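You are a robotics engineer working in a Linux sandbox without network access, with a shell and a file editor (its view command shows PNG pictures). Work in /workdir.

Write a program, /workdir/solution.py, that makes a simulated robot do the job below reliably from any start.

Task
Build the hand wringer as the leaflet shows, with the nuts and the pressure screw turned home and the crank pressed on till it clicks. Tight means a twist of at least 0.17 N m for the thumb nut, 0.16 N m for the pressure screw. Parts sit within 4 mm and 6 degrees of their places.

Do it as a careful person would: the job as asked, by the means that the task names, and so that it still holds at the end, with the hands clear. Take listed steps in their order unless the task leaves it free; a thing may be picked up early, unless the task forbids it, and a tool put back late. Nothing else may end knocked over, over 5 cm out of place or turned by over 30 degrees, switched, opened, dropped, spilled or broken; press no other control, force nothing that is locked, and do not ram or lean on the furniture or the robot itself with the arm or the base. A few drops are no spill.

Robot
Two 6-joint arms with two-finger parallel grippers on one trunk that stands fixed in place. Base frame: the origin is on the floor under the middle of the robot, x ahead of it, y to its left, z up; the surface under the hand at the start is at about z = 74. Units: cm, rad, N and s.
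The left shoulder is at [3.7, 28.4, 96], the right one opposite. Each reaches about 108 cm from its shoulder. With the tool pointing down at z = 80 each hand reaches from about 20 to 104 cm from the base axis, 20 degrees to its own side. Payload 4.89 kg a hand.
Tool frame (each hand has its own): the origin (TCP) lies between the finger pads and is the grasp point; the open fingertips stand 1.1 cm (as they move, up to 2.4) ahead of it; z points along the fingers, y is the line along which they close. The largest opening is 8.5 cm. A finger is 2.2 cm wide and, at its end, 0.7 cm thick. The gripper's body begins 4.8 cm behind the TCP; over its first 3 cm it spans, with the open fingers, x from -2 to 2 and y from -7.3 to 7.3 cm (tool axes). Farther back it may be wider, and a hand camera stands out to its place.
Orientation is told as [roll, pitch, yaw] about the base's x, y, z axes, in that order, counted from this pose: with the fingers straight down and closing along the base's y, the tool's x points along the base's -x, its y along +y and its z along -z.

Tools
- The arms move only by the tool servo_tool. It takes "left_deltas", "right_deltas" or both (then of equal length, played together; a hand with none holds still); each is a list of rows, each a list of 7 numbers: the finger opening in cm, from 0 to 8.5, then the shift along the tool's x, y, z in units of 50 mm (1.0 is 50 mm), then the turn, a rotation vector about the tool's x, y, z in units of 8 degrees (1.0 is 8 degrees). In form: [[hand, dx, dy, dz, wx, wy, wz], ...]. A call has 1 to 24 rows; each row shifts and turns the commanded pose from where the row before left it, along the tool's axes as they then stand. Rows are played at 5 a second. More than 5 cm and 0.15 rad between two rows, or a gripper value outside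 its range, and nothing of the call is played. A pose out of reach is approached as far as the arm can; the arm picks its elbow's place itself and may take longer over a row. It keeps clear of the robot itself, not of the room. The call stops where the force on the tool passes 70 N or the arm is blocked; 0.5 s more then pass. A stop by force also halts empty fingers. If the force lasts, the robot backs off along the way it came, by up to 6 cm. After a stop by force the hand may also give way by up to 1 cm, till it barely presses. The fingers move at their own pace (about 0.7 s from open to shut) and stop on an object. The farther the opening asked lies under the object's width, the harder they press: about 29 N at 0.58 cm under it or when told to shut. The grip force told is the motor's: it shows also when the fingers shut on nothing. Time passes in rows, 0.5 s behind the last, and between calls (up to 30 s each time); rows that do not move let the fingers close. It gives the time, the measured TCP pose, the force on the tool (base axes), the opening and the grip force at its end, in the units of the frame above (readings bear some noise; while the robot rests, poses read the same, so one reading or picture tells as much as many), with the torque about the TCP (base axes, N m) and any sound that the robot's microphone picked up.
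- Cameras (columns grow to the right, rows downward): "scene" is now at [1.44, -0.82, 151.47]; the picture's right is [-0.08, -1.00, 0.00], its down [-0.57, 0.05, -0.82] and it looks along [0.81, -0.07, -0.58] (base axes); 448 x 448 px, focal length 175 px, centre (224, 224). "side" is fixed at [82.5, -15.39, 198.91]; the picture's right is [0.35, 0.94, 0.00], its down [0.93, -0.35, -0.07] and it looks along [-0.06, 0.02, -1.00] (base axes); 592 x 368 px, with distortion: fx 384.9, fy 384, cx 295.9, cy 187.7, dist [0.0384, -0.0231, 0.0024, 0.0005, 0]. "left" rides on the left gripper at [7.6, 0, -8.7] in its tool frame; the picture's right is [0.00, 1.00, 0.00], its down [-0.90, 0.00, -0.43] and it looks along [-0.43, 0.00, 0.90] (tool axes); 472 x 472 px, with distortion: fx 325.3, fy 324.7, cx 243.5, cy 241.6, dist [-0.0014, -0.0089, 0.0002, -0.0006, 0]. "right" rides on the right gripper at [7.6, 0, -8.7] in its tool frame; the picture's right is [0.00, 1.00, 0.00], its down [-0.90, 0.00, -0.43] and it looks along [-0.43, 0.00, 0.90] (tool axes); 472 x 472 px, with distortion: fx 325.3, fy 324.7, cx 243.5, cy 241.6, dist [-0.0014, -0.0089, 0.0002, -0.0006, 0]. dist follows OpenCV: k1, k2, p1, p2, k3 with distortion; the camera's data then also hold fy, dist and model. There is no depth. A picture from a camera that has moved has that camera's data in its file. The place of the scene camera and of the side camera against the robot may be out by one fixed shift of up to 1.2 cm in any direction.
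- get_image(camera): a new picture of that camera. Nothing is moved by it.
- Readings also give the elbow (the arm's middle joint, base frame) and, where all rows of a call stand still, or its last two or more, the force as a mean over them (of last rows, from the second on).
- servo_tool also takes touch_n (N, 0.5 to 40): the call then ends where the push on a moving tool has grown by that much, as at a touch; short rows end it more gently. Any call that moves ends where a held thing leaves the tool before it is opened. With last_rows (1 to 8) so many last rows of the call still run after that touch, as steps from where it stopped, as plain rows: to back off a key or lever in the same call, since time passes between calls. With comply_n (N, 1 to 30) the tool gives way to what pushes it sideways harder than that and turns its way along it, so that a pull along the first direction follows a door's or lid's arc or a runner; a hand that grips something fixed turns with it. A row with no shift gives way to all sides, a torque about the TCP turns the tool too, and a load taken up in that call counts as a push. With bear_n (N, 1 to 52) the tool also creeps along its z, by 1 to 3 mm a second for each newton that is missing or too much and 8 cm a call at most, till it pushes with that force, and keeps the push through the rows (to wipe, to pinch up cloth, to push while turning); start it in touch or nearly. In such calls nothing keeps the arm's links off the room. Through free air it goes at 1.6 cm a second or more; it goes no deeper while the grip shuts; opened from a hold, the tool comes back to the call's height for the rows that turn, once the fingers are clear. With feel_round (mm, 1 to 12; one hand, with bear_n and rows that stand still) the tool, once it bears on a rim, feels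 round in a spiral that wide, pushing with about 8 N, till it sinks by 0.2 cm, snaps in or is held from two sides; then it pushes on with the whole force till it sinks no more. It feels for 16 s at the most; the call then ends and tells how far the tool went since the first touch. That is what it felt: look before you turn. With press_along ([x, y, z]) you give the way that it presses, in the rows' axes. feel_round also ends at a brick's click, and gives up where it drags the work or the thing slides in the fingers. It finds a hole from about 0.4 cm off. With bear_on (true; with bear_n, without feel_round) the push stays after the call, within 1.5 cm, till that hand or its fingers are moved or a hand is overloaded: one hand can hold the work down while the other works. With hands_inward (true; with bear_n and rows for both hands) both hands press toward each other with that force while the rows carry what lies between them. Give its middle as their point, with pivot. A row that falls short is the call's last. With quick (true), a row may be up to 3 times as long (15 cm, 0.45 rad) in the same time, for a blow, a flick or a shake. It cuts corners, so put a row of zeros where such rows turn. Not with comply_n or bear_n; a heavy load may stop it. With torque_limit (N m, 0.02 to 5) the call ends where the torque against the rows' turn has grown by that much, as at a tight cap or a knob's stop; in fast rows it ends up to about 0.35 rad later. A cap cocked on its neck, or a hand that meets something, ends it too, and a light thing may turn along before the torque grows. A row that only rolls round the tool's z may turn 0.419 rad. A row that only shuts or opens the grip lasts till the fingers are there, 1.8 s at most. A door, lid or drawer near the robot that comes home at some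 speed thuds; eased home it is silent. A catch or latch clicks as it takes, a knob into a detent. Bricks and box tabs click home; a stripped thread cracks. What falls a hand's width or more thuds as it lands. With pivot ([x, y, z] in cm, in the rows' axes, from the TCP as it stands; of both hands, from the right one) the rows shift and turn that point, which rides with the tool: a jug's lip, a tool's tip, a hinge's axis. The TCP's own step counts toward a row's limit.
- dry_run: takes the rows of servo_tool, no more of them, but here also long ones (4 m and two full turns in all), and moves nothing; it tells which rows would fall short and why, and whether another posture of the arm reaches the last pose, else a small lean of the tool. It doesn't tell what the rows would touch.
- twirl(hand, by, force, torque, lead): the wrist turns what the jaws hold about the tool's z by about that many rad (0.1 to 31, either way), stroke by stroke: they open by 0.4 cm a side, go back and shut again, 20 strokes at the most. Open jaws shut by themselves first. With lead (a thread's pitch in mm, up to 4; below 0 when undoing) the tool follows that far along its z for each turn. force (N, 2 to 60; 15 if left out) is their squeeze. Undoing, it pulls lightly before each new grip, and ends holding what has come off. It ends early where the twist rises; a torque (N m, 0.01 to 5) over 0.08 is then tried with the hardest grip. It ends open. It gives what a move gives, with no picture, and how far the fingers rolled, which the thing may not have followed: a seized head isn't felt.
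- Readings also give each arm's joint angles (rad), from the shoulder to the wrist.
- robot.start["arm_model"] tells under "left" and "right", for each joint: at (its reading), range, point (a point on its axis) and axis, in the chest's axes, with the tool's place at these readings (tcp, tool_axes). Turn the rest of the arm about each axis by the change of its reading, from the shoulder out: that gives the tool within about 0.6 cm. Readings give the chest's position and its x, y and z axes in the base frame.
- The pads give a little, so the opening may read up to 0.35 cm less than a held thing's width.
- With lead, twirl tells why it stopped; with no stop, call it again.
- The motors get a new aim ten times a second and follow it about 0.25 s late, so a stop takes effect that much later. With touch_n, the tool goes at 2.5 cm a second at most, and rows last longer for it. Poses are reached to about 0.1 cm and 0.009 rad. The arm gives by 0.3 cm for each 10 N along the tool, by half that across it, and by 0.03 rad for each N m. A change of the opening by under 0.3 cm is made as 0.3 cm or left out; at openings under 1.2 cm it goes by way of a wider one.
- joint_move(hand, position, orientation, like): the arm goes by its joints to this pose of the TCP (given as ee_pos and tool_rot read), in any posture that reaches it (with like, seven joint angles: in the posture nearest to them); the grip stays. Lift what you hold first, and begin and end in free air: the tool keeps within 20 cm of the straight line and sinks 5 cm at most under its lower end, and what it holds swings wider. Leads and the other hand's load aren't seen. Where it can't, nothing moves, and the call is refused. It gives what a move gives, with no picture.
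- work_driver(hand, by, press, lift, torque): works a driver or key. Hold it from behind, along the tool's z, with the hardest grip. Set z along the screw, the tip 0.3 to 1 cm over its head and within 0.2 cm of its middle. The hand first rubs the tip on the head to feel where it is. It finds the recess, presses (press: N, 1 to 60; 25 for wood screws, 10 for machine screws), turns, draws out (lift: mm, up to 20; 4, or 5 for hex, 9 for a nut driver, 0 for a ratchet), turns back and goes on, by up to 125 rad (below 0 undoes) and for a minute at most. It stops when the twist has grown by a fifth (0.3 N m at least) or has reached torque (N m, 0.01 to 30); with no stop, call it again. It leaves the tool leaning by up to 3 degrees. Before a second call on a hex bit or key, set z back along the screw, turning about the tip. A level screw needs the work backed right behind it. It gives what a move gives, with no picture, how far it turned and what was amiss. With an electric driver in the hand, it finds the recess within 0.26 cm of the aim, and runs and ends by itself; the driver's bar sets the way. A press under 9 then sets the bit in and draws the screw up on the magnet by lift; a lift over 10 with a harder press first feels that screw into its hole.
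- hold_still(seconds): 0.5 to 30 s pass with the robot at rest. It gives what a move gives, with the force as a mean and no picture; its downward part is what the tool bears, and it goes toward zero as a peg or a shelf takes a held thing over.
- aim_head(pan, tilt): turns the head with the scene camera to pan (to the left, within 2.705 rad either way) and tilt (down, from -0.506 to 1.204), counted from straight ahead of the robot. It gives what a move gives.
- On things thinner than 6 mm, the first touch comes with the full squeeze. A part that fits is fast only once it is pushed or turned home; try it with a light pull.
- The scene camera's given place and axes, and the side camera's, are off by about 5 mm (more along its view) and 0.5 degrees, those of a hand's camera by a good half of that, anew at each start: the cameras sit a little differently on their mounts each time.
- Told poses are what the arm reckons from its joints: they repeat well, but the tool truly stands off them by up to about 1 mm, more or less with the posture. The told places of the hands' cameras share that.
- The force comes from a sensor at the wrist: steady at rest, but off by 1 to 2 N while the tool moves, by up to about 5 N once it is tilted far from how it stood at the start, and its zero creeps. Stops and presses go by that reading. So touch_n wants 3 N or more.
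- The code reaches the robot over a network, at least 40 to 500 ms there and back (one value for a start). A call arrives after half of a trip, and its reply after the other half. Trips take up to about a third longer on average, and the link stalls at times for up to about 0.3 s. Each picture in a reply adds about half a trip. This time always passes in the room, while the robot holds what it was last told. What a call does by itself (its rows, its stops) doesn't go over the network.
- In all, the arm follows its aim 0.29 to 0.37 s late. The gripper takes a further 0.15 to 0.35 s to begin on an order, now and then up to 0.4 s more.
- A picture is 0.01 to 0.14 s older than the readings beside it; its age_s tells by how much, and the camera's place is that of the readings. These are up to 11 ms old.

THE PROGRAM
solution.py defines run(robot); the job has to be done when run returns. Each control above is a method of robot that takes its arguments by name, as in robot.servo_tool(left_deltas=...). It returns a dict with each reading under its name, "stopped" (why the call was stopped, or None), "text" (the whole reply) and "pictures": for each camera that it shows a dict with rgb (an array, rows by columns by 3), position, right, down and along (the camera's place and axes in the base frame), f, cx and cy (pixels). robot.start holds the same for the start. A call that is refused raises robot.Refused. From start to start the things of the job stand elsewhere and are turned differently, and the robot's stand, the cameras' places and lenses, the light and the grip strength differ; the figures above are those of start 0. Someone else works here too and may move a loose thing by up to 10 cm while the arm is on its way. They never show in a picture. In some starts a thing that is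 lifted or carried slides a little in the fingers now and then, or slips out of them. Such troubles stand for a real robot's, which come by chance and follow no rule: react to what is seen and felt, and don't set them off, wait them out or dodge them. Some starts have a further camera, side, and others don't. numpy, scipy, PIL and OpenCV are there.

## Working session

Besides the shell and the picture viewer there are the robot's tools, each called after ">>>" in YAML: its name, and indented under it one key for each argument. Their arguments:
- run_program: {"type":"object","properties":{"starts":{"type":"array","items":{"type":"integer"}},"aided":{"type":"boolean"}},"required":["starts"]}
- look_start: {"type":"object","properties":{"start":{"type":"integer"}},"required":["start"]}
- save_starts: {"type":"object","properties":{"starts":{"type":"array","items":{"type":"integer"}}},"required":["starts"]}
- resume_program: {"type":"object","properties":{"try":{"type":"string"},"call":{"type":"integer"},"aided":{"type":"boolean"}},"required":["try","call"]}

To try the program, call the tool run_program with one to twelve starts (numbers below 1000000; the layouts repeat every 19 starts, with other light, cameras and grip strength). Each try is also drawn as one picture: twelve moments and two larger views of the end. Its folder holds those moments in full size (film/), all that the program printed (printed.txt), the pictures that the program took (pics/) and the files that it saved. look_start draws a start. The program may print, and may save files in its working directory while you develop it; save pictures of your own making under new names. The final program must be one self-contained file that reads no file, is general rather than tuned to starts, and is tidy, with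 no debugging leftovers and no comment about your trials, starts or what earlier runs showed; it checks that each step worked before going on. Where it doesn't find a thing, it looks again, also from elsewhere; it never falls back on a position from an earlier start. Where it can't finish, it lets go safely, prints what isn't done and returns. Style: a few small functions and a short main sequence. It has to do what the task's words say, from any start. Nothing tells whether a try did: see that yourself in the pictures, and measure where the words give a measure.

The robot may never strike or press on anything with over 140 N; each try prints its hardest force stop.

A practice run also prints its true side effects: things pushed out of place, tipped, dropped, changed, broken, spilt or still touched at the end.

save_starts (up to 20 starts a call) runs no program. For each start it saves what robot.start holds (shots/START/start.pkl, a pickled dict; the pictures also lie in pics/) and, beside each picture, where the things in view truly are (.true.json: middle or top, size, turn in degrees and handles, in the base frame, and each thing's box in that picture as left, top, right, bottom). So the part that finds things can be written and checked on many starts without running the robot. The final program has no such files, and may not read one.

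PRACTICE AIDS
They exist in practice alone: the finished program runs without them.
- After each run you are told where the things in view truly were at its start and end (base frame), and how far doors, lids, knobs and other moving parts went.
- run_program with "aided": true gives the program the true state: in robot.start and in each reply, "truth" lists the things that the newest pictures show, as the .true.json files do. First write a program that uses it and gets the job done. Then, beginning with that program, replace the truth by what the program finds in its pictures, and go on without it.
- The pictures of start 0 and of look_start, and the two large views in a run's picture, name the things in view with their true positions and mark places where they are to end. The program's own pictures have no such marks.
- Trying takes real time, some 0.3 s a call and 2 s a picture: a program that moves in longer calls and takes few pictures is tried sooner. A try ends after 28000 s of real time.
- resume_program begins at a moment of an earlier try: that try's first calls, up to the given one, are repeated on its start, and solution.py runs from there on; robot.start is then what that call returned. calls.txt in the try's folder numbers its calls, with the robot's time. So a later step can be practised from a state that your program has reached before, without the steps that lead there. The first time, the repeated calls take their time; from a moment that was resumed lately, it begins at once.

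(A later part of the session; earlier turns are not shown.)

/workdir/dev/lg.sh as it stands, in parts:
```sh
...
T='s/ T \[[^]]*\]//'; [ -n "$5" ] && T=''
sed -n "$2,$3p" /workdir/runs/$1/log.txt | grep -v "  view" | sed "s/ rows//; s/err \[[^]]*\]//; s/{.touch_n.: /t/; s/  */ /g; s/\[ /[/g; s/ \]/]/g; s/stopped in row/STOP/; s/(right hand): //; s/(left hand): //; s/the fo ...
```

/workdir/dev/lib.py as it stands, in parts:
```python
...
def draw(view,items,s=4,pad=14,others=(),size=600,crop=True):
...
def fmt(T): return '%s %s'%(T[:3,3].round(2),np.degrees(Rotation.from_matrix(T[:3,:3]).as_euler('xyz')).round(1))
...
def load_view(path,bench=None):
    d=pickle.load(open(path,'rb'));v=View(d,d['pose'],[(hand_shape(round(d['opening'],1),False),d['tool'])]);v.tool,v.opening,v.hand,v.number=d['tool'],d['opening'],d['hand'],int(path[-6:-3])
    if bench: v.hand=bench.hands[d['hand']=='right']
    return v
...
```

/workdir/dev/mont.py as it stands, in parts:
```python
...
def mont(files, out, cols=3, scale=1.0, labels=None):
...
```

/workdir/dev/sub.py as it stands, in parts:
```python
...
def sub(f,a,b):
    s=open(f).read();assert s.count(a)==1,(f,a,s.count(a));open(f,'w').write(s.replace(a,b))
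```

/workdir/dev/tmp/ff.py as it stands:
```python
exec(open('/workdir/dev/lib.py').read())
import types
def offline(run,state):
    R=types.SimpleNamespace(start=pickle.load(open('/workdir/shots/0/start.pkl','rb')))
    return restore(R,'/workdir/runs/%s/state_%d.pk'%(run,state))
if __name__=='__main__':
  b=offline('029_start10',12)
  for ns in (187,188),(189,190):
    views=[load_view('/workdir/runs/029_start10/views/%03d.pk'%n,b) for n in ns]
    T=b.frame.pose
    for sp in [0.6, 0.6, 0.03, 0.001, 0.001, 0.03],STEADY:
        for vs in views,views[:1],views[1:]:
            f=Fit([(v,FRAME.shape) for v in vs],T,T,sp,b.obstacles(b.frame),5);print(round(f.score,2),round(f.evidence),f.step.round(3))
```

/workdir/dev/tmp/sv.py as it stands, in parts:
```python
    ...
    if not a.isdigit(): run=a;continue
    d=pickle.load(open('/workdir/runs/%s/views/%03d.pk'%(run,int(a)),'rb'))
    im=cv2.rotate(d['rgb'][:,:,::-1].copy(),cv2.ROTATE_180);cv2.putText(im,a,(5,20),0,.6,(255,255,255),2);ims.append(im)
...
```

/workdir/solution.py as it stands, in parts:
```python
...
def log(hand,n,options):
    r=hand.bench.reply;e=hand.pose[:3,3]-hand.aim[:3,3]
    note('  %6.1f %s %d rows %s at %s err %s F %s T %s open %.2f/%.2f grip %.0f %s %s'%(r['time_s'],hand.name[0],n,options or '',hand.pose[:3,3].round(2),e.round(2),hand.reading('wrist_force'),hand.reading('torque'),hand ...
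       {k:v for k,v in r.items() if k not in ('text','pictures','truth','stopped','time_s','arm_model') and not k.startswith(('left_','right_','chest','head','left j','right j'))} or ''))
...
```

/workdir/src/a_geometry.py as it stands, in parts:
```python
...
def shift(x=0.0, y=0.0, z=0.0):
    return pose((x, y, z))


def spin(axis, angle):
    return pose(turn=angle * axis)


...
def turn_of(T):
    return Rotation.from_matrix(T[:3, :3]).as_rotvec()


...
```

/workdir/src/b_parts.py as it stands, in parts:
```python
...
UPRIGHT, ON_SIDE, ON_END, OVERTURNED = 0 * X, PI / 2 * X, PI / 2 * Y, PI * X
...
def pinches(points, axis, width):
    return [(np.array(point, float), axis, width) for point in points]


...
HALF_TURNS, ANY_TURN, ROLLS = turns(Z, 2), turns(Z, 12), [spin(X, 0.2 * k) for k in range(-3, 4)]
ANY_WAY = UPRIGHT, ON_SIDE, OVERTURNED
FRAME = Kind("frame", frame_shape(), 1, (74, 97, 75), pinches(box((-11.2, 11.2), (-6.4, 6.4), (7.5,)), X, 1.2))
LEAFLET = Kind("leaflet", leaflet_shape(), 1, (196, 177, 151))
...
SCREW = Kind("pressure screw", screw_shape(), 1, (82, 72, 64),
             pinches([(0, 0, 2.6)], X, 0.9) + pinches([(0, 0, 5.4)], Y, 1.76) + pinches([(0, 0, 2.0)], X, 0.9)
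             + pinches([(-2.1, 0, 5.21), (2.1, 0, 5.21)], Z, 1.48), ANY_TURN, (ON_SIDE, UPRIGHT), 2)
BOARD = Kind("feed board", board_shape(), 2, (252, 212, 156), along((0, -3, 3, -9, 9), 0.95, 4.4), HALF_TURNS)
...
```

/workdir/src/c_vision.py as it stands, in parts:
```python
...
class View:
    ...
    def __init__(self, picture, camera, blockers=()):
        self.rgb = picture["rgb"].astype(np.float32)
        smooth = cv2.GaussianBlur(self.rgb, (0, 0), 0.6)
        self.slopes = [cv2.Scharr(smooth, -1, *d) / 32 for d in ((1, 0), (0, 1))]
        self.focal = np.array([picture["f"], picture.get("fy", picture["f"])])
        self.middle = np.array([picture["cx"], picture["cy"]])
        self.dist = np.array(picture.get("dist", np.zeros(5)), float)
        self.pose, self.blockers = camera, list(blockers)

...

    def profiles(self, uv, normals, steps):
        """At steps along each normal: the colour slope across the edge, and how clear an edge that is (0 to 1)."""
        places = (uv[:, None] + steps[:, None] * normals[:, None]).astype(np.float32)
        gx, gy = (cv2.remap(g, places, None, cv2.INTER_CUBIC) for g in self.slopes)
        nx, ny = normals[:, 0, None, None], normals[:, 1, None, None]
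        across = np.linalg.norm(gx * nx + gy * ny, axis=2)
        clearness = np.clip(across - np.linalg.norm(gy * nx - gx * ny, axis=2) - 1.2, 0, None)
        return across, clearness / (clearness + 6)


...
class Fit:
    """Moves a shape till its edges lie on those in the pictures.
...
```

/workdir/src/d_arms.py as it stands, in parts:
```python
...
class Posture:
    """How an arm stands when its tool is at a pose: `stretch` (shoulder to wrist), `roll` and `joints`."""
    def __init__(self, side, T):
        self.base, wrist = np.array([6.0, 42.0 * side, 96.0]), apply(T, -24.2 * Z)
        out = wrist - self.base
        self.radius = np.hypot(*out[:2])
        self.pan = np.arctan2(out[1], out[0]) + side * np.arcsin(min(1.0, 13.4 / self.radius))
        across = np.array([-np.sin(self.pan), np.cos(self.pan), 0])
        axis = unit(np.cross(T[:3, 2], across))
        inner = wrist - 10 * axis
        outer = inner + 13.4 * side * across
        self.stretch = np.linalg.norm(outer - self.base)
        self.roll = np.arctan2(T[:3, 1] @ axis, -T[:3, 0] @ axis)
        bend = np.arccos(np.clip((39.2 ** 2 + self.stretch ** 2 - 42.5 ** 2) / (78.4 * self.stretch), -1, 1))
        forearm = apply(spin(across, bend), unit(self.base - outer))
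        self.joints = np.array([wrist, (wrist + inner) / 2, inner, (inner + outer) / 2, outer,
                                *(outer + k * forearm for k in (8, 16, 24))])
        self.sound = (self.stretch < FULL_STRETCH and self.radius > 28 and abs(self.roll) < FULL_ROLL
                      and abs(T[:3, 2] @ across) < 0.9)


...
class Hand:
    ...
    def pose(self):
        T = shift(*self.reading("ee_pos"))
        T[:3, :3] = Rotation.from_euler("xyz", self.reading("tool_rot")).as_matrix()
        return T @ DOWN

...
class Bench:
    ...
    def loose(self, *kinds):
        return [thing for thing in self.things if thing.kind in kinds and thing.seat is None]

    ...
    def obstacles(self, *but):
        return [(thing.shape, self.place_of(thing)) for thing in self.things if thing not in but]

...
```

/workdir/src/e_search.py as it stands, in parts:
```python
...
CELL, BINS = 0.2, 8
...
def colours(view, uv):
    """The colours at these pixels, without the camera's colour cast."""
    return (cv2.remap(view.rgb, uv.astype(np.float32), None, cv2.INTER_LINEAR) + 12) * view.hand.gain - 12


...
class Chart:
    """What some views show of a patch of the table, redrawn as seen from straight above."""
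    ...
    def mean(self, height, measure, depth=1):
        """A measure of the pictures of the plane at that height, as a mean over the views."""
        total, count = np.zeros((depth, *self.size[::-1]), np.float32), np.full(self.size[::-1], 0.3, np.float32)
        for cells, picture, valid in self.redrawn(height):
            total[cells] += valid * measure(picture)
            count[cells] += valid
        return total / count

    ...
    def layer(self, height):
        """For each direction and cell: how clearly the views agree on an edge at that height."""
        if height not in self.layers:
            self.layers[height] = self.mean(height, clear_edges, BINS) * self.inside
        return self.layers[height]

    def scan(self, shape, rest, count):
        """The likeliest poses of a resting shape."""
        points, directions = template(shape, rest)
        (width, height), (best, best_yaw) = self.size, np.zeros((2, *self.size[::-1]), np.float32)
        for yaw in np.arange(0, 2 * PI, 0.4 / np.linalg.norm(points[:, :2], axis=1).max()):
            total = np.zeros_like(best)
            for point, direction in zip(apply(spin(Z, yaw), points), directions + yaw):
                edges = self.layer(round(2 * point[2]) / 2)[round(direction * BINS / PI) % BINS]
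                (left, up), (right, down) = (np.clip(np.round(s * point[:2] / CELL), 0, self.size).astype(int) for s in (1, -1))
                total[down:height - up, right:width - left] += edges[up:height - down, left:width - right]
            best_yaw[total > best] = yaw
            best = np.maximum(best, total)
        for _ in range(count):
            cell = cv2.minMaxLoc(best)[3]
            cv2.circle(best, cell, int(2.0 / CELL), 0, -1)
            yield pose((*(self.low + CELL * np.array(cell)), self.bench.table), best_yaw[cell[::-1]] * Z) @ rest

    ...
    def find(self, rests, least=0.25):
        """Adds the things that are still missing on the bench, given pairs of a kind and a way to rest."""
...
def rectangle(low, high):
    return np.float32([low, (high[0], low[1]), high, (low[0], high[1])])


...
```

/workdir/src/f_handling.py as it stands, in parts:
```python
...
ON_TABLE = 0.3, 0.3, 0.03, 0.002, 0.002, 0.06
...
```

```bash
cd /workdir && cat >> dev/tmp/dry2.py <<'E'
print('====')
for T in ok:
    P=Posture(-1,T);a=T[:3,2]@np.array([-np.sin(P.pan),np.cos(P.pan),0])
    if (abs(P.roll)>1.9 and a<-0.35 and (P.joints[2][2]<92 or a<-0.8)) or (P.joints[2][2]<88 and P.joints[2][0]<24): print(round(a,2),round(P.roll,2),T[:3,3].round(0),T[:3,2].round(1),P.joints[[0,2,4]].round(0).tolist())
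E
python3 dev/tmp/dry2.py | sed -n '/====/,$p' | sort -k1,1n | head -70
```

```text
-0.89 1.95 [ 52. -13. 107.] [ 0.5 -0.8 -0.4] [[41.0, 6.0, 118.0], [34.0, -0.0, 121.0], [42.0, -11.0, 121.0]]
-0.89 2.79 [ 52.   7. 101.] [ 0.8 -0.4 -0.4] [[32.0, 17.0, 111.0], [27.0, 9.0, 108.0], [38.0, 1.0, 108.0]]
-0.88 -2.89 [ 55.  -2. 103.] [ 1.  -0.3 -0.1] [[31.0, 4.0, 107.0], [29.0, 2.0, 97.0], [39.0, -7.0, 97.0]]
-0.87 2.17 [ 51. -21.  99.] [ 0.8 -0.5 -0.3] [[31.0, -9.0, 106.0], [26.0, -12.0, 98.0], [34.0, -23.0, 98.0]]
-0.87 2.72 [ 51.   3. 101.] [ 0.8 -0.4 -0.5] [[33.0, 14.0, 113.0], [27.0, 6.0, 110.0], [37.0, -2.0, 110.0]]
-0.86 -1.95 [ 52. -29. 104.] [-0.1 -1.  -0.2] [[54.0, -6.0, 109.0], [50.0, -7.0, 118.0], [55.0, -19.0, 118.0]]
-0.86 -2.54 [ 54.  -6. 104.] [ 0.9 -0.3 -0.2] [[31.0, 1.0, 109.0], [28.0, -2.0, 100.0], [37.0, -12.0, 100.0]]
-0.86 -2.8 [ 53. -17. 103.] [ 0.4 -0.8 -0.5] [[44.0, 2.0, 115.0], [36.0, -4.0, 117.0], [44.0, -15.0, 117.0]]
-0.86 2.57 [ 42.  17. 102.] [ 0.9 -0.2 -0.5] [[21.0, 22.0, 113.0], [17.0, 13.0, 109.0], [29.0, 8.0, 109.0]]
-0.85 -2.24 [ 43.  10. 105.] [ 0.6 -0.6 -0.5] [[28.0, 25.0, 117.0], [24.0, 17.0, 121.0], [35.0, 10.0, 121.0]]
-0.85 2.64 [ 51.  -0. 102.] [ 0.7 -0.5 -0.5] [[33.0, 11.0, 114.0], [27.0, 3.0, 112.0], [37.0, -5.0, 112.0]]
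-0.84 -2.12 [ 56. -51.  97.] [ 0.2 -0.8 -0.5] [[51.0, -30.0, 109.0], [42.0, -30.0, 104.0], [42.0, -43.0, 104.0]]
-0.84 -2.38 [52.  3. 93.] [ 0.5 -0.7 -0.5] [[41.0, 20.0, 105.0], [35.0, 13.0, 109.0], [45.0, 5.0, 109.0]]
-0.84 -2.58 [61. -0. 78.] [ 0.9 -0.3 -0.3] [[39.0, 7.0, 86.0], [35.0, 3.0, 78.0], [44.0, -7.0, 78.0]]
-0.84 2.12 [ 50. -23. 100.] [ 0.8 -0.5 -0.4] [[31.0, -11.0, 109.0], [26.0, -14.0, 102.0], [33.0, -26.0, 102.0]]
-0.84 2.52 [ 42.  13. 102.] [ 0.8 -0.2 -0.5] [[21.0, 18.0, 115.0], [17.0, 10.0, 111.0], [29.0, 4.0, 111.0]]
-0.83 -1.97 [ 45. -40.  83.] [-0.3 -0.9 -0.3] [[52.0, -17.0, 89.0], [48.0, -18.0, 98.0], [51.0, -32.0, 98.0]]
-0.83 -2.24 [ 53. -10. 104.] [ 0.9 -0.3 -0.3] [[31.0, -2.0, 112.0], [27.0, -6.0, 103.0], [36.0, -16.0, 103.0]]
-0.83 -2.6 [ 52. -20. 103.] [ 0.3 -0.8 -0.5] [[45.0, -1.0, 116.0], [37.0, -6.0, 119.0], [44.0, -18.0, 119.0]]
-0.83 2.2 [ 44.  -5. 104.] [ 0.5 -0.7 -0.5] [[33.0, 13.0, 115.0], [28.0, 6.0, 120.0], [38.0, -2.0, 120.0]]
-0.83 2.59 [ 34. -40.  96.] [-0.2 -0.9 -0.3] [[38.0, -17.0, 104.0], [33.0, -19.0, 112.0], [37.0, -32.0, 112.0]]
-0.83 2.82 [ 45.  10. 107.] [ 0.4 -0.9 -0.2] [[34.0, 32.0, 112.0], [32.0, 28.0, 122.0], [44.0, 21.0, 122.0]]
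-0.82 -1.99 [56. 16. 76.] [ 0.8 -0.3 -0.5] [[37.0, 24.0, 89.0], [31.0, 16.0, 86.0], [42.0, 8.0, 86.0]]
-0.82 -2.03 [ 43.   6. 105.] [ 0.6 -0.6 -0.5] [[30.0, 21.0, 118.0], [25.0, 13.0, 122.0], [36.0, 6.0, 122.0]]
-0.82 -2.28 [59. -5. 80.] [ 0.8 -0.4 -0.4] [[39.0, 4.0, 90.0], [34.0, -1.0, 83.0], [42.0, -11.0, 83.0]]
-0.82 -2.35 [ 36. -46.  83.] [-0.1 -0.8 -0.5] [[39.0, -26.0, 96.0], [29.0, -27.0, 99.0], [31.0, -40.0, 99.0]]
-0.82 2.42 [ 35. -41.  97.] [-0.2 -0.9 -0.4] [[40.0, -19.0, 106.0], [33.0, -21.0, 114.0], [37.0, -34.0, 114.0]]
-0.82 2.45 [ 42.   9. 103.] [ 0.8 -0.3 -0.6] [[22.0, 15.0, 116.0], [18.0, 7.0, 113.0], [29.0, 0.0, 113.0]]
-0.82 2.54 [ 50.  -4. 102.] [ 0.7 -0.5 -0.6] [[34.0, 8.0, 116.0], [27.0, 1.0, 114.0], [37.0, -8.0, 114.0]]
-0.81 -2.18 [52. -1. 94.] [ 0.4 -0.7 -0.5] [[41.0, 16.0, 107.0], [35.0, 10.0, 111.0], [45.0, 1.0, 111.0]]
-0.81 -2.18 [59. -8. 90.] [ 0.3 -0.8 -0.5] [[51.0, 11.0, 103.0], [44.0, 6.0, 107.0], [52.0, -5.0, 107.0]]
-0.81 2.11 [ 44.  -8. 104.] [ 0.4 -0.8 -0.5] [[34.0, 10.0, 116.0], [29.0, 4.0, 121.0], [39.0, -5.0, 121.0]]
-0.8 2.93 [50. -0. 81.] [ 0.2 -1.  -0.2] [[44.0, 23.0, 84.0], [43.0, 21.0, 94.0], [53.0, 12.0, 94.0]]
-0.78 -2.01 [58. -9. 83.] [ 0.8 -0.4 -0.5] [[39.0, 0.0, 94.0], [33.0, -4.0, 88.0], [41.0, -15.0, 88.0]]
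-0.67 -2.36 [46. 21. 81.] [ 0.8  0.  -0.6] [[27.0, 20.0, 96.0], [23.0, 13.0, 90.0], [35.0, 6.0, 90.0]]
-0.67 0.66 [35. 20. 79.] [ 0.8  0.2 -0.6] [[15.0, 16.0, 92.0], [13.0, 9.0, 86.0], [25.0, 3.0, 86.0]]
-0.57 -2.65 [ 59. -40.  85.] [ 0.6 -0.5 -0.6] [[44.0, -27.0, 99.0], [37.0, -27.0, 92.0], [38.0, -41.0, 92.0]]
-0.51 1.95 [53.  6. 79.] [ 0.8  0.1 -0.5] [[32.0, 3.0, 92.0], [28.0, -1.0, 85.0], [37.0, -10.0, 85.0]]
====
```

```bash
cd /workdir && cat > dev/tmp/slips.py <<'E'
import glob,re,sys
for f in sorted(glob.glob('/workdir/runs/0%s*/log.txt'%(sys.argv[1] if len(sys.argv)>1 else '2[6-9]'))):
    L=open(f).read().splitlines()
    for i,l in enumerate(L):
        if l.startswith('TROUBLE') and 'slipped' in l:
            rows=[x for x in L[:i] if re.match(r'\s+[\d.]+ [lr] \d+ rows',x)]
            last=rows[-1];prev=rows[-2]
            g=lambda x:re.search(r'^\s+([\d.]+).*?at \[(.*?)\]',x).groups()
            nxt=[x for x in L[i+1:i+400] if x.startswith('found') and l.split('the ')[1].split(' slipped')[0] in x]
            print(f.split('/')[3],l[12:].split(' slipped')[0],g(prev)[1].split(),'->',g(last)[1].split(),'|',nxt[0][6:] if nxt else None)
E
python3 dev/tmp/slips.py
```

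```text
026_start15 bronze bearing ['56.94', '2.42', '80.99'] -> ['56.97', '2.44', '98.56'] | bronze bearing 0.45 [56.32  2.53 73.94] [ -0.   -0.  -86.7]
026_start15 thumb nut ['64.04', '-27.01', '76.68'] -> ['64.06', '-27.', '80.6'] | thumb nut 0.61 [ 65.17 -19.39  74.02] [ 0.   0.  37.9]
026_start15 thumb nut ['67.35', '-2.62', '76.71'] -> ['67.41', '-2.68', '80.61'] | thumb nut 0.48 [ 71.97 -19.51  73.99] [ 0.   0.  74.9]
026_start6 drip pan ['77.74', '-23.94', '101.82'] -> ['77.76', '-23.92', '83.05'] | drip pan 0.72 [ 77.96 -23.69  77.25] [-180.    -0.   177.7]
026_start6 middle bearing ['42.79', '-12.22', '78.39'] -> ['42.76', '-12.24', '82.35'] | middle bearing 0.5 [ 44.81 -12.84  75.48] [-84.5  90.  -90.9]
026_start8 bronze bearing ['49.7', '-4.15', '81.'] -> ['49.7', '-4.13', '91.51'] | bronze bearing 0.5 [50.03 -3.18 73.99] [  0.   -0.  -91.4]
026_start8 thumb nut ['74.04', '-9.37', '80.74'] -> ['68.87', '-11.53', '100.93'] | thumb nut 0.6 [60.69 -7.46 73.98] [  0.    0.  169.4]
026_start8 pressure screw ['49.35', '-31.31', '76.84'] -> ['49.32', '-31.32', '80.86'] | None
028_start15 thumb nut ['71.85', '-19.52', '80.72'] -> ['71.85', '-19.51', '81.54'] | thumb nut 0.61 [ 65.35 -19.42  73.98] [ 0.   0.  38.2]
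028_start6 bridge ['57.75', '18.18', '80.62'] -> ['57.68', '18.27', '94.92'] | bridge 0.64 [58.01 19.53 73.95] [ 0.000e+00  1.000e-01 -1.779e+02]
029_start10 leaf spring ['61.72', '9.37', '81.84'] -> ['76.54', '0.76', '92.47'] | None
029_start11 bronze bearing ['54.08', '-5.85', '80.88'] -> ['53.99', '-5.85', '91.2'] | bronze bearing 0.51 [54.15 -5.87 74.  ] [  -0.    -0.  -179.6]
029_start12 bronze bearing ['65.66', '-32.81', '80.75'] -> ['68.12', '-32.35', '102.94'] | bronze bearing 0.55 [ 66.06 -31.54  73.95] [ 0.   0.  82.1]
029_start12 top bearing ['59.42', '-34.13', '77.3'] -> ['59.41', '-34.11', '81.31'] | top bearing 0.56 [ 60.78 -18.42  74.04] [  -0.     0.  -125.6]
029_start12 crank ['58.01', '-61.91', '80.98'] -> ['71.56', '-41.88', '84.11'] | crank 0.47 [ 77.94 -45.04  75.08] [-90.    0.  -65.8]
029_start5 feed board ['57.76', '-45.46', '80.38'] -> ['57.76', '-45.47', '94.12'] | feed board 0.75 [ 55.13 -56.6   74.04] [  0.   -0.  174.7]
029_start9 middle bearing ['55.97', '11.01', '82.56'] -> ['58.84', '11.37', '104.82'] | None
```

```bash
cd /workdir && cat > dev/tmp/e1.py <<'E'
exec(open('/workdir/dev/sub.py').read())
sub(C,'''        self.rgb = picture["rgb"].astype(np.float32)
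        smooth = cv2.GaussianBlur(self.rgb, (0, 0), 0.6)
        self.slopes = [cv2.Scharr(smooth, -1, *d) / 32 for d in ((1, 0), (0, 1))]
''','''        self.rgb = np.ascontiguousarray(picture["rgb"], np.uint8)
''')
sub(C,'''    def profiles(self, uv, normals, steps):''','''    @functools.lru_cache(maxsize=8)
    def slopes(self):
        smooth = cv2.GaussianBlur(np.float32(self.rgb), (0, 0), 0.6)
        return [cv2.Scharr(smooth, -1, *d) / 32 for d in ((1, 0), (0, 1))]

    def profiles(self, uv, normals, steps):''')
sub(C,'for g in self.slopes)','for g in self.slopes())')
sub(E,'(cv2.remap(view.rgb, uv.astype(np.float32), None, cv2.INTER_LINEAR) + 12) * view.hand.gain - 12','(cv2.remap(np.float32(view.rgb), np.float32(uv), None, cv2.INTER_LINEAR) + 12) * view.hand.gain - 12')
sub(E,'self.layers[height] = self.mean(height, clear_edges, BINS) * self.inside','self.layers[height] = np.uint8(255 * self.mean(height, clear_edges, BINS) * self.inside)')
sub(E,'''        (width, height), (best, best_yaw) = self.size, np.zeros((2, *self.size[::-1]), np.float32)
''','''        (width, height), best, best_yaw = self.size, np.zeros(self.size[::-1], np.uint16), np.zeros(self.size[::-1])
''')
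sub(D,'''                      and abs(T[:3, 2] @ across) < 0.9)''','''                      and abs(T[:3, 2] @ across) < 0.845 and (inner[0] > 22 or inner[2] > 88))''')
sub(B,'''             pinches([(0, 0, 2.6)], X, 0.9) + pinches([(0, 0, 5.4)], Y, 1.76) + pinches([(0, 0, 2.0)], X, 0.9)
             + pinches([(-2.1, 0, 5.21), (2.1, 0, 5.21)], Z, 1.48), ANY_TURN, (ON_SIDE, UPRIGHT), 2)''','''             [(z * Z, roll[:3, 0], 0.9) for z in (2.6, 2.0) for roll in BAR_DOWN] + pinches([(0, 0, 5.4)], Y, 1.76)
             + pinches([(-2.1, 0, 5.21), (2.1, 0, 5.21)], Z, 1.48), ANY_TURN,
             [turn_of(pose(turn=ON_SIDE) @ roll) for roll in BAR_DOWN] + [UPRIGHT], 3)''')
sub(B,'''ANY_WAY = UPRIGHT, ON_SIDE, OVERTURNED
''','''ANY_WAY, BAR_DOWN = (UPRIGHT, ON_SIDE, OVERTURNED), (spin(Z, 0.2), spin(Z, -0.2))
''')
E
python3 dev/tmp/e1.py; cat dev/sub.py; for s in 14 16 17 3 4 5 12 13 11; do echo == $s; awk '/===== 20/,/===== 21/' runs/029_start$s/log.txt | grep -B1 "^sight pressure" | grep -v "^--" | cut -c1-170 | head -4; grep "^found pressure" runs/029_start$s/log.txt | head -2; done; cat dev/tmp/c7.py
```

```text
A,B,C,D,E,F,G,H,I=sorted(__import__('glob').glob('/workdir/src/*.py'))
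def sub(f,a,b):
    s=open(f).read();assert s.count(a)==1,(f,a,s.count(a));open(f,'w').write(s.replace(a,b))
== 14
  view 124 right tool-vs-reading [ 0.087  0.03  -0.038] [ 0.001   0.0005 -0.0005]
sight pressure screw [-0.234 -0.153 -0.005 -0.     0.     0.044] 0.21 125 [107.18 -40.8   74.88] [ 90.   -0.  140.1] ends 0.27 67
  view 129 right tool-vs-reading [ 0.082 -0.017 -0.053] [ 0.0003  0.0008 -0.0007]
sight pressure screw [-0.178 -0.15  -0.005 -0.     0.     0.051] 0.23 123 [107.25 -40.78  74.88] [ 90.   -0.  140.4] ends 0.28 66
found pressure screw 0.4 [107.42 -40.65  74.89] [ 90.   -0.  137.6]
found pressure screw 0.42 [107.43 -40.63  74.88] [ 90.   -0.  137.5]
== 16
  view 112 right tool-vs-reading [ 0.081  0.019 -0.032] [ 0.0009  0.0011 -0.0001]
sight pressure screw [-0.188  0.067  0.    -0.     0.    -0.018] 0.27 141 [ 85.85 -59.05  74.87] [  90.    -0.  -157.5] ends 0.35 60
  view 113 right tool-vs-reading [ 0.068 -0.008 -0.053] [-0.0004  0.0015 -0.0004]
sight pressure screw [0.124 0.007 0.009 0.    0.    0.03 ] 0.22 152 [ 85.97 -59.04  74.88] [  90.    -0.  -155.8] ends 0.27 57
found pressure screw 0.44 [ 86.04 -59.11  74.87] [  90.    -0.  -156.4]
found pressure screw 0.43 [ 85.96 -58.99  74.88] [  90.    -0.  -157.1]
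== 17
  view 112 right tool-vs-reading [ 0.048  0.029 -0.04 ] [-0.0008 -0.0004  0.0004]
sight pressure screw [-0.003  0.164 -0.002 -0.     0.     0.017] 0.27 130 [100.78 -24.78  74.89] [  90.    -0.  -143.3] ends 0.27 54
  view 113 right tool-vs-reading [ 0.027  0.011 -0.045] [-0.0008  0.0003  0.0003]
sight pressure screw [ 0.044 -0.04   0.001 -0.     0.    -0.001] 0.21 149 [100.82 -24.82  74.89] [  90.    -0.  -143.4] ends 0.23 56
found pressure screw 0.4 [100.78 -24.94  74.89] [  90.    -0.  -144.3]
found pressure screw 0.42 [100.63 -24.95  74.87] [  90.    -0.  -146.6]
== 3
  view 115 right tool-vs-reading [-0.049  0.033 -0.003] [-0.0024  0.0011  0.0013]
sight pressure screw [ 0.079  0.063  0.002  0.    -0.     0.001] 0.43 73 [ 57.32 -65.87  74.9 ] [ 90.    0.  147.2] ends 0.47 32
  view 116 right tool-vs-reading [-0.053  0.001  0.   ] [-0.0001  0.0006  0.0003]
sight pressure screw [ 0.055  0.025  0.009  0.    -0.     0.005] 0.34 84 [ 57.38 -65.84  74.91] [ 90.    0.  147.4] ends 0.36 41
found pressure screw 0.46 [ 57.24 -65.93  74.9 ] [ 90.    0.  147.1]
== 4
  view 119 right tool-vs-reading [ 0.036  0.022 -0.033] [ 0.0001  0.0003 -0.0011]
sight pressure screw [-0.153  0.049 -0.002  0.     0.    -0.023] 0.28 103 [ 97.45 -35.57  74.87] [ 90.   -0.  100.3] ends 0.24 54
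  view 120 right tool-vs-reading [ 0.012 -0.009 -0.052] [-0.     -0.001  -0.0007]
sight pressure screw [ 0.075 -0.205 -0.001 -0.     0.     0.039] 0.32 69 [ 97.53 -35.77  74.87] [ 90.   -0.  102.5] ends 0.34 42
found pressure screw 0.4 [ 97.61 -35.61  74.87] [ 90.   -0.  101.6]
== 5
  view 108 right tool-vs-reading [-0.045  0.038 -0.052] [ 0.0006  0.0023 -0.0002]
sight pressure screw [-0.177 -0.063  0.004  0.    -0.     0.013] 0.44 74 [ 86.11 -24.91  74.93] [90.  -0.  86.4] ends 0.29 35
  view 109 right tool-vs-reading [-0.045  0.021 -0.035] [ 0.0006  0.0025 -0.0006]
sight pressure screw [-0.016  0.029  0.005  0.    -0.    -0.002] 0.39 97 [ 86.1  -24.88  74.93] [90.  -0.  86.2] ends 0.3 50
found pressure screw 0.39 [ 86.29 -24.85  74.92] [90.  -0.  85.6]
== 12
  view 141 right tool-vs-reading [ 0.011 -0.034  0.038] [-0.0011  0.0013  0.0001]
sight pressure screw [-0.413 -0.045 -0.    -0.     0.     0.047] 0.29 103 [ 96.75 -44.    74.87] [90.   0.  29.6] ends 0.22 54
  view 142 right tool-vs-reading [ 0.057 -0.011  0.043] [-0.0013  0.0016 -0.    ]
sight pressure screw [ 0.421  0.361 -0.002  0.     0.    -0.083] 0.28 71 [ 97.17 -43.64  74.87] [90.   0.  24.8] ends 0.27 43
found pressure screw 0.38 [ 97.17 -43.95  74.87] [90.   0.  26.9]
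== 13
  view 109 right tool-vs-reading [0.02  0.034 0.021] [-0.001   0.0022 -0.0016]
sight pressure screw [-0.014  0.053  0.003 -0.     0.    -0.007] 0.43 72 [ 94.39 -58.8   74.86] [ 90.    0.  -14.1] ends 0.45 40
  view 110 right tool-vs-reading [ 0.017  0.05  -0.014] [-0.0002  0.0021 -0.0014]
sight pressure screw [-0.052  0.003 -0.003  0.     0.     0.027] 0.38 77 [ 94.34 -58.79  74.86] [ 90.    0.  -12.6] ends 0.43 41
found pressure screw 0.44 [ 94.41 -58.85  74.86] [ 90.    0.  -13.8]
== 11
  view 111 right tool-vs-reading [-0.086 -0.052 -0.041] [-0.0003  0.0006 -0.    ]
sight pressure screw [-0.082  0.008  0.005  0.    -0.    -0.022] 0.4 81 [ 93.15 -19.36  74.89] [90.  -0.  82.6] ends 0.29 39
  view 112 right tool-vs-reading [-0.1   -0.035 -0.037] [-0.0004 -0.     -0.0004]
sight pressure screw [ 0.037 -0.     0.004  0.    -0.     0.005] 0.33 111 [ 93.19 -19.37  74.9 ] [90.  -0.  82.9] ends 0.26 58
found pressure screw 0.37 [ 93.24 -19.37  74.89] [90.  -0.  83.8]
exec(open('/workdir/dev/lib.py').read())
class R: start=pickle.load(open('shots/0/start.pkl','rb'))
for run in sys.argv[1:]:
    V=[load_view(p) for p in sorted(glob.glob('runs/%s/views/*.pk'%run))[6:30]]
    b=Bench(R);t0=time.time()
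    for k in PARTS+[FRAME,LEAFLET,STAND]: k.debug=[]
    C=Chart(b,V,[np.array([(25,-100),(140,-100),(140,90),(25,90)])]);b.wood,b.rim,bulky=C.table_top()
    print(run,(np.exp(b.wood@[[1,1,1],[1,0,0],[0,0,1]])-12).round(),b.rim.round().tolist())
    C=Chart(b,V,bulky);C.find([(FRAME,np.eye(4)),(LEAFLET,np.eye(4))])
    C=Chart(b,V,[b.rim]);C.find([(k,raised(r,.77*('roller' in k.name))) for k in PARTS+[STAND] for r in k.rests[:1+(k is CRANK)]])
    print('time',round(time.time()-t0))
    for k in [FRAME,LEAFLET,STAND]+PARTS:
        got=[t.pose for t in b.things if t.kind is k]
        good=[d for d in k.debug if any(d[4] is T for T in got)]
        bad=max([d for d in k.debug if all(np.linalg.norm(d[4][:2,3]-T[:2,3])>2.5+.5*k.shape.radius for T in got)],key=lambda d:d[0]*d[1],default=None)
        if b.missing(k) or min(d[0]*d[1] for d in good)<.43 or (bad and bad[0]*bad[1]>.6*min(d[0]*d[1] for d in good)): print('  %-15s'%k.name,'MISSING'*b.missing(k),' '.join('%.2f*%.2f %s n%d (%.0f,%.0f,%.0f)'%(d[0],d[1],d[2].round(2),d[3],*d[4][:2,3],np.degrees(yaw_of(d[4]))) for d in sorted(good,key=lambda d:d[0]*d[1])[:1]),'| next %.2f*%.2f (%.0f,%.0f)'%(bad[0],bad[1],*bad[4][:2,3]) if bad else '')
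    pickle.dump(([(t.kind.name,t.pose) for t in b.things],b.rim,[(k.name,d[2]+tint(k.colour)) for k in [FRAME,LEAFLET,STAND]+PARTS for d in k.debug if any(d[4] is t.pose for t in b.things)]),open('dev/tmp/layout_%s.pk'%run,'wb'))
```

```bash
cd /workdir && cat > dev/tmp/scr.py <<'E'
exec(open('/workdir/dev/tmp/ff.py').read().split("if __name__")[0])
import resource
for s,vs in dict([(14,(124,129)),(16,(112,113)),(17,(112,113)),(3,(115,116)),(4,(119,120)),(5,(108,109)),(12,(141,142)),(13,(109,110)),(11,(111,112))]).items():
    run='029_start%d'%s;b=offline(run,3);t0=time.time()
    V=[load_view('/workdir/runs/%s/views/%03d.pk'%(run,n),b) for n in range(7,31)]
    old=b.loose(SCREW)[0];b.things.remove(old);SCREW.debug=[]
    Chart(b,V,[rectangle(old.pose[:2,3]-15,old.pose[:2,3]+15)]).find([(SCREW,r) for r in SCREW.usual_rests])
    new=b.loose(SCREW)[0]
    print(s,[(round(d[0]*d[1],2),round(d[4][2,0],1),round(d[4][2,2],1)) for d in sorted(SCREW.debug,key=lambda d:-d[0]*d[1])[:4]],fmt(new.pose))
    for n in vs:
        v=load_view('/workdir/runs/%s/views/%03d.pk'%(run,n),b);out=[]
        for P in new.pose,new.pose@spin(Z,-2*np.arcsin(new.pose[2,0])*np.sign(new.pose[2,1])):
            f=Fit([(v,SCREW.shape)],P,shift(*P[:3,3]),np.array(ON_TABLE),b.obstacles(new));out.append((round(f.score,2),round(f.end_score,2),f.step[:2].round(2).tolist()))
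        print('     ',out)
print(resource.getrusage(0).ru_maxrss)
E
python3 dev/tmp/scr.py 2>&1 | sed 's/np.float64//g'
```

```text
14 [((0.35), (0.2), (0.0)), ((0.32), (-0.2), (0.0)), ((0.23), (-0.2), (0.0)), ((0.2), (0.2), (-0.0))] [107.68 -40.91  74.87] [ 90.  -11.5 140.1]
      [((0.27), (0.26), [-0.49, 0.12]), ((0.17), (0.21), [-0.52, 0.08])]
      [((0.22), (0.23), [-0.45, 0.0]), ((0.18), (0.21), [-0.44, 0.05])]
16 [((0.44), (0.2), (-0.0)), ((0.4), (-0.2), (0.0)), ((0.25), (-0.2), (0.0)), ((0.17), (0.2), (0.0))] [ 85.97 -59.16  74.88] [  90.   -11.5 -157.2]
      [((0.37), (0.34), [-0.13, 0.02]), ((0.23), (0.31), [-0.12, 0.11])]
      [((0.27), (0.29), [-0.02, 0.16]), ((0.18), (0.22), [-0.15, 0.08])]
17 [((0.38), (0.2), (0.0)), ((0.33), (-0.2), (-0.0)), ((0.22), (-0.2), (0.0)), ((0.15), (0.2), (-0.0))] [100.71 -25.    74.93] [  90.   -11.5 -146.3]
      [((0.33), (0.26), [-0.08, 0.04]), ((0.2), (0.25), [-0.08, 0.14])]
      [((0.25), (0.24), [0.05, 0.23]), ((0.16), (0.19), [-0.09, 0.13])]
3 [((0.46), (-0.2), (0.0)), ((0.4), (0.2), (0.0)), ((0.29), (0.2), (-0.0)), ((0.22), (-0.2), (0.0))] [ 57.31 -65.98  74.89] [ 90.   11.5 147.6]
      [((0.43), (0.45), [0.02, 0.1]), ((0.43), (0.45), [0.02, 0.09])]
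      [((0.33), (0.35), [0.06, 0.13]), ((0.31), (0.35), [0.06, 0.11])]
4 [((0.36), (0.2), (-0.0)), ((0.34), (-0.2), (-0.0)), ((0.25), (-0.2), (0.0)), ((0.21), (0.2), (0.0))] [ 97.75 -36.13  74.88] [ 90.  -11.5 105.1]
      [((0.31), (0.27), [-0.16, 0.15]), ((0.2), (0.22), [-0.13, -0.01])]
      [((0.32), (0.31), [-0.22, 0.34]), ((0.29), (0.32), [-0.22, 0.32])]
5 [((0.4), (0.2), (0.0)), ((0.4), (-0.2), (0.0)), ((0.26), (-0.2), (0.0)), ((0.25), (0.2), (0.0))] [ 86.24 -24.92  74.91] [ 90.  -11.5  86.6]
      [((0.53), (0.46), [-0.13, 0.03]), ((0.41), (0.29), [-0.13, 0.03])]
      [((0.42), (0.36), [-0.16, 0.03]), ((0.35), (0.26), [-0.13, 0.07])]
12 [((0.37), (-0.2), (-0.0)), ((0.31), (0.2), (0.0)), ((0.24), (0.2), (-0.0)), ((0.2), (-0.2), (0.0))] [ 97.73 -43.69  74.89] [90.  11.5 21.7]
      [((0.34), (0.31), [-0.33, 0.03]), ((0.24), (0.29), [-0.39, 0.09])]
      [((0.3), (0.33), [-0.45, 0.1]), ((0.28), (0.33), [-0.44, 0.11])]
13 [((0.42), (-0.2), (0.0)), ((0.36), (0.2), (0.0)), ((0.25), (0.2), (0.0)), ((0.2), (-0.2), (0.0))] [ 94.36 -58.83  74.87] [ 90.   11.5 -11.4]
      [((0.42), (0.41), [0.04, 0.04]), ((0.42), (0.47), [-0.01, 0.06])]
      [((0.38), (0.43), [-0.01, 0.04]), ((0.35), (0.42), [-0.0, 0.04])]
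11 [((0.34), (-0.2), (-0.0)), ((0.33), (0.2), (-0.0)), ((0.22), (0.2), (-0.0)), ((0.21), (-0.2), (-0.0))] [ 93.21 -19.05  74.87] [90.  11.4 80.1]
      [((0.36), (0.26), [-0.05, -0.29]), ((0.44), (0.37), [-0.05, -0.26])]
      [((0.3), (0.23), [0.0, -0.26]), ((0.37), (0.34), [-0.02, -0.29])]
234644
```

```bash
cd /workdir && cat > dev/tmp/scr2.py <<'E'
exec(open('/workdir/dev/tmp/ff.py').read().split("if __name__")[0])
ims=[]
for s,n in (14,124),(16,113),(17,113),(12,142),(5,109),(4,119):
    run='029_start%d'%s;b=offline(run,3)
    v=load_view('/workdir/runs/%s/views/%03d.pk'%(run,n),b);P=b.loose(SCREW)[0].pose
    f=max((Fit([(v,SCREW.shape)],P@r,shift(*P[:3,3]),(.4,.4,.03,.06,.06,.1)) for r in BAR_DOWN),key=lambda f:f.score)
    print(s,round(f.score,2),fmt(f.pose))
    a=draw(v,[(SCREW.shape,f.pose)],s=5,size=480)
    g=cv2.circle;cv2.circle=lambda *a,**k:None;c=draw(v,[(SCREW.shape,f.pose)],s=5,size=480);cv2.circle=g
    for k,im in enumerate((a,c)):
        im=np.uint8(255*(im/255.)**0.6);cv2.imwrite('/tmp/s%d_%d.png'%(s,k),im);ims.append('/tmp/s%d_%d.png'%(s,k))
mont(ims,'/workdir/dev/tmp/m.png',4,1)
E
python3 dev/tmp/scr2.py; cat dev/mont.py
```

```text
14 0.3 [107.22 -40.74  74.89] [ 90.6  -5.8 139.8]
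16 0.34 [ 85.71 -58.83  74.89] [  87.1   -9.  -157.6]
17 0.3 [100.48 -24.68  74.9 ] [  87.    -8.9 -145.6]
12 0.35 [ 97.32 -43.71  74.87] [91.9 13.3 23.9]
5 0.42 [ 86.09 -24.9   74.93] [ 88.5 -11.3  86.6]
4 0.35 [ 97.35 -35.9   74.88] [ 86.4  -9.5 104.4]
import sys, cv2, numpy as np
def mont(files, out, cols=3, scale=1.0, labels=None):
    ims=[cv2.imread(f) if isinstance(f,str) else f for f in files]
    ims=[cv2.resize(i,None,fx=scale,fy=scale,interpolation=cv2.INTER_CUBIC if scale>1 else cv2.INTER_AREA) for i in ims]
    h=max(i.shape[0] for i in ims); w=max(i.shape[1] for i in ims)
    rows=(len(ims)+cols-1)//cols
    M=np.zeros((rows*h,cols*w,3),np.uint8)
    for k,i in enumerate(ims):
        r,c=divmod(k,cols); M[r*h:r*h+i.shape[0],c*w:c*w+i.shape[1]]=i
        lab=labels[k] if labels else (files[k][-28:] if isinstance(files[k],str) else str(k))
        cv2.putText(M,lab,(c*w+3,r*h+14),0,0.45,(0,0,0),3);cv2.putText(M,lab,(c*w+3,r*h+14),0,0.45,(0,255,255),1)
    cv2.imwrite(out,M)
if __name__=='__main__':
    mont(sys.argv[4:],sys.argv[1],int(sys.argv[2]),float(sys.argv[3]))
```

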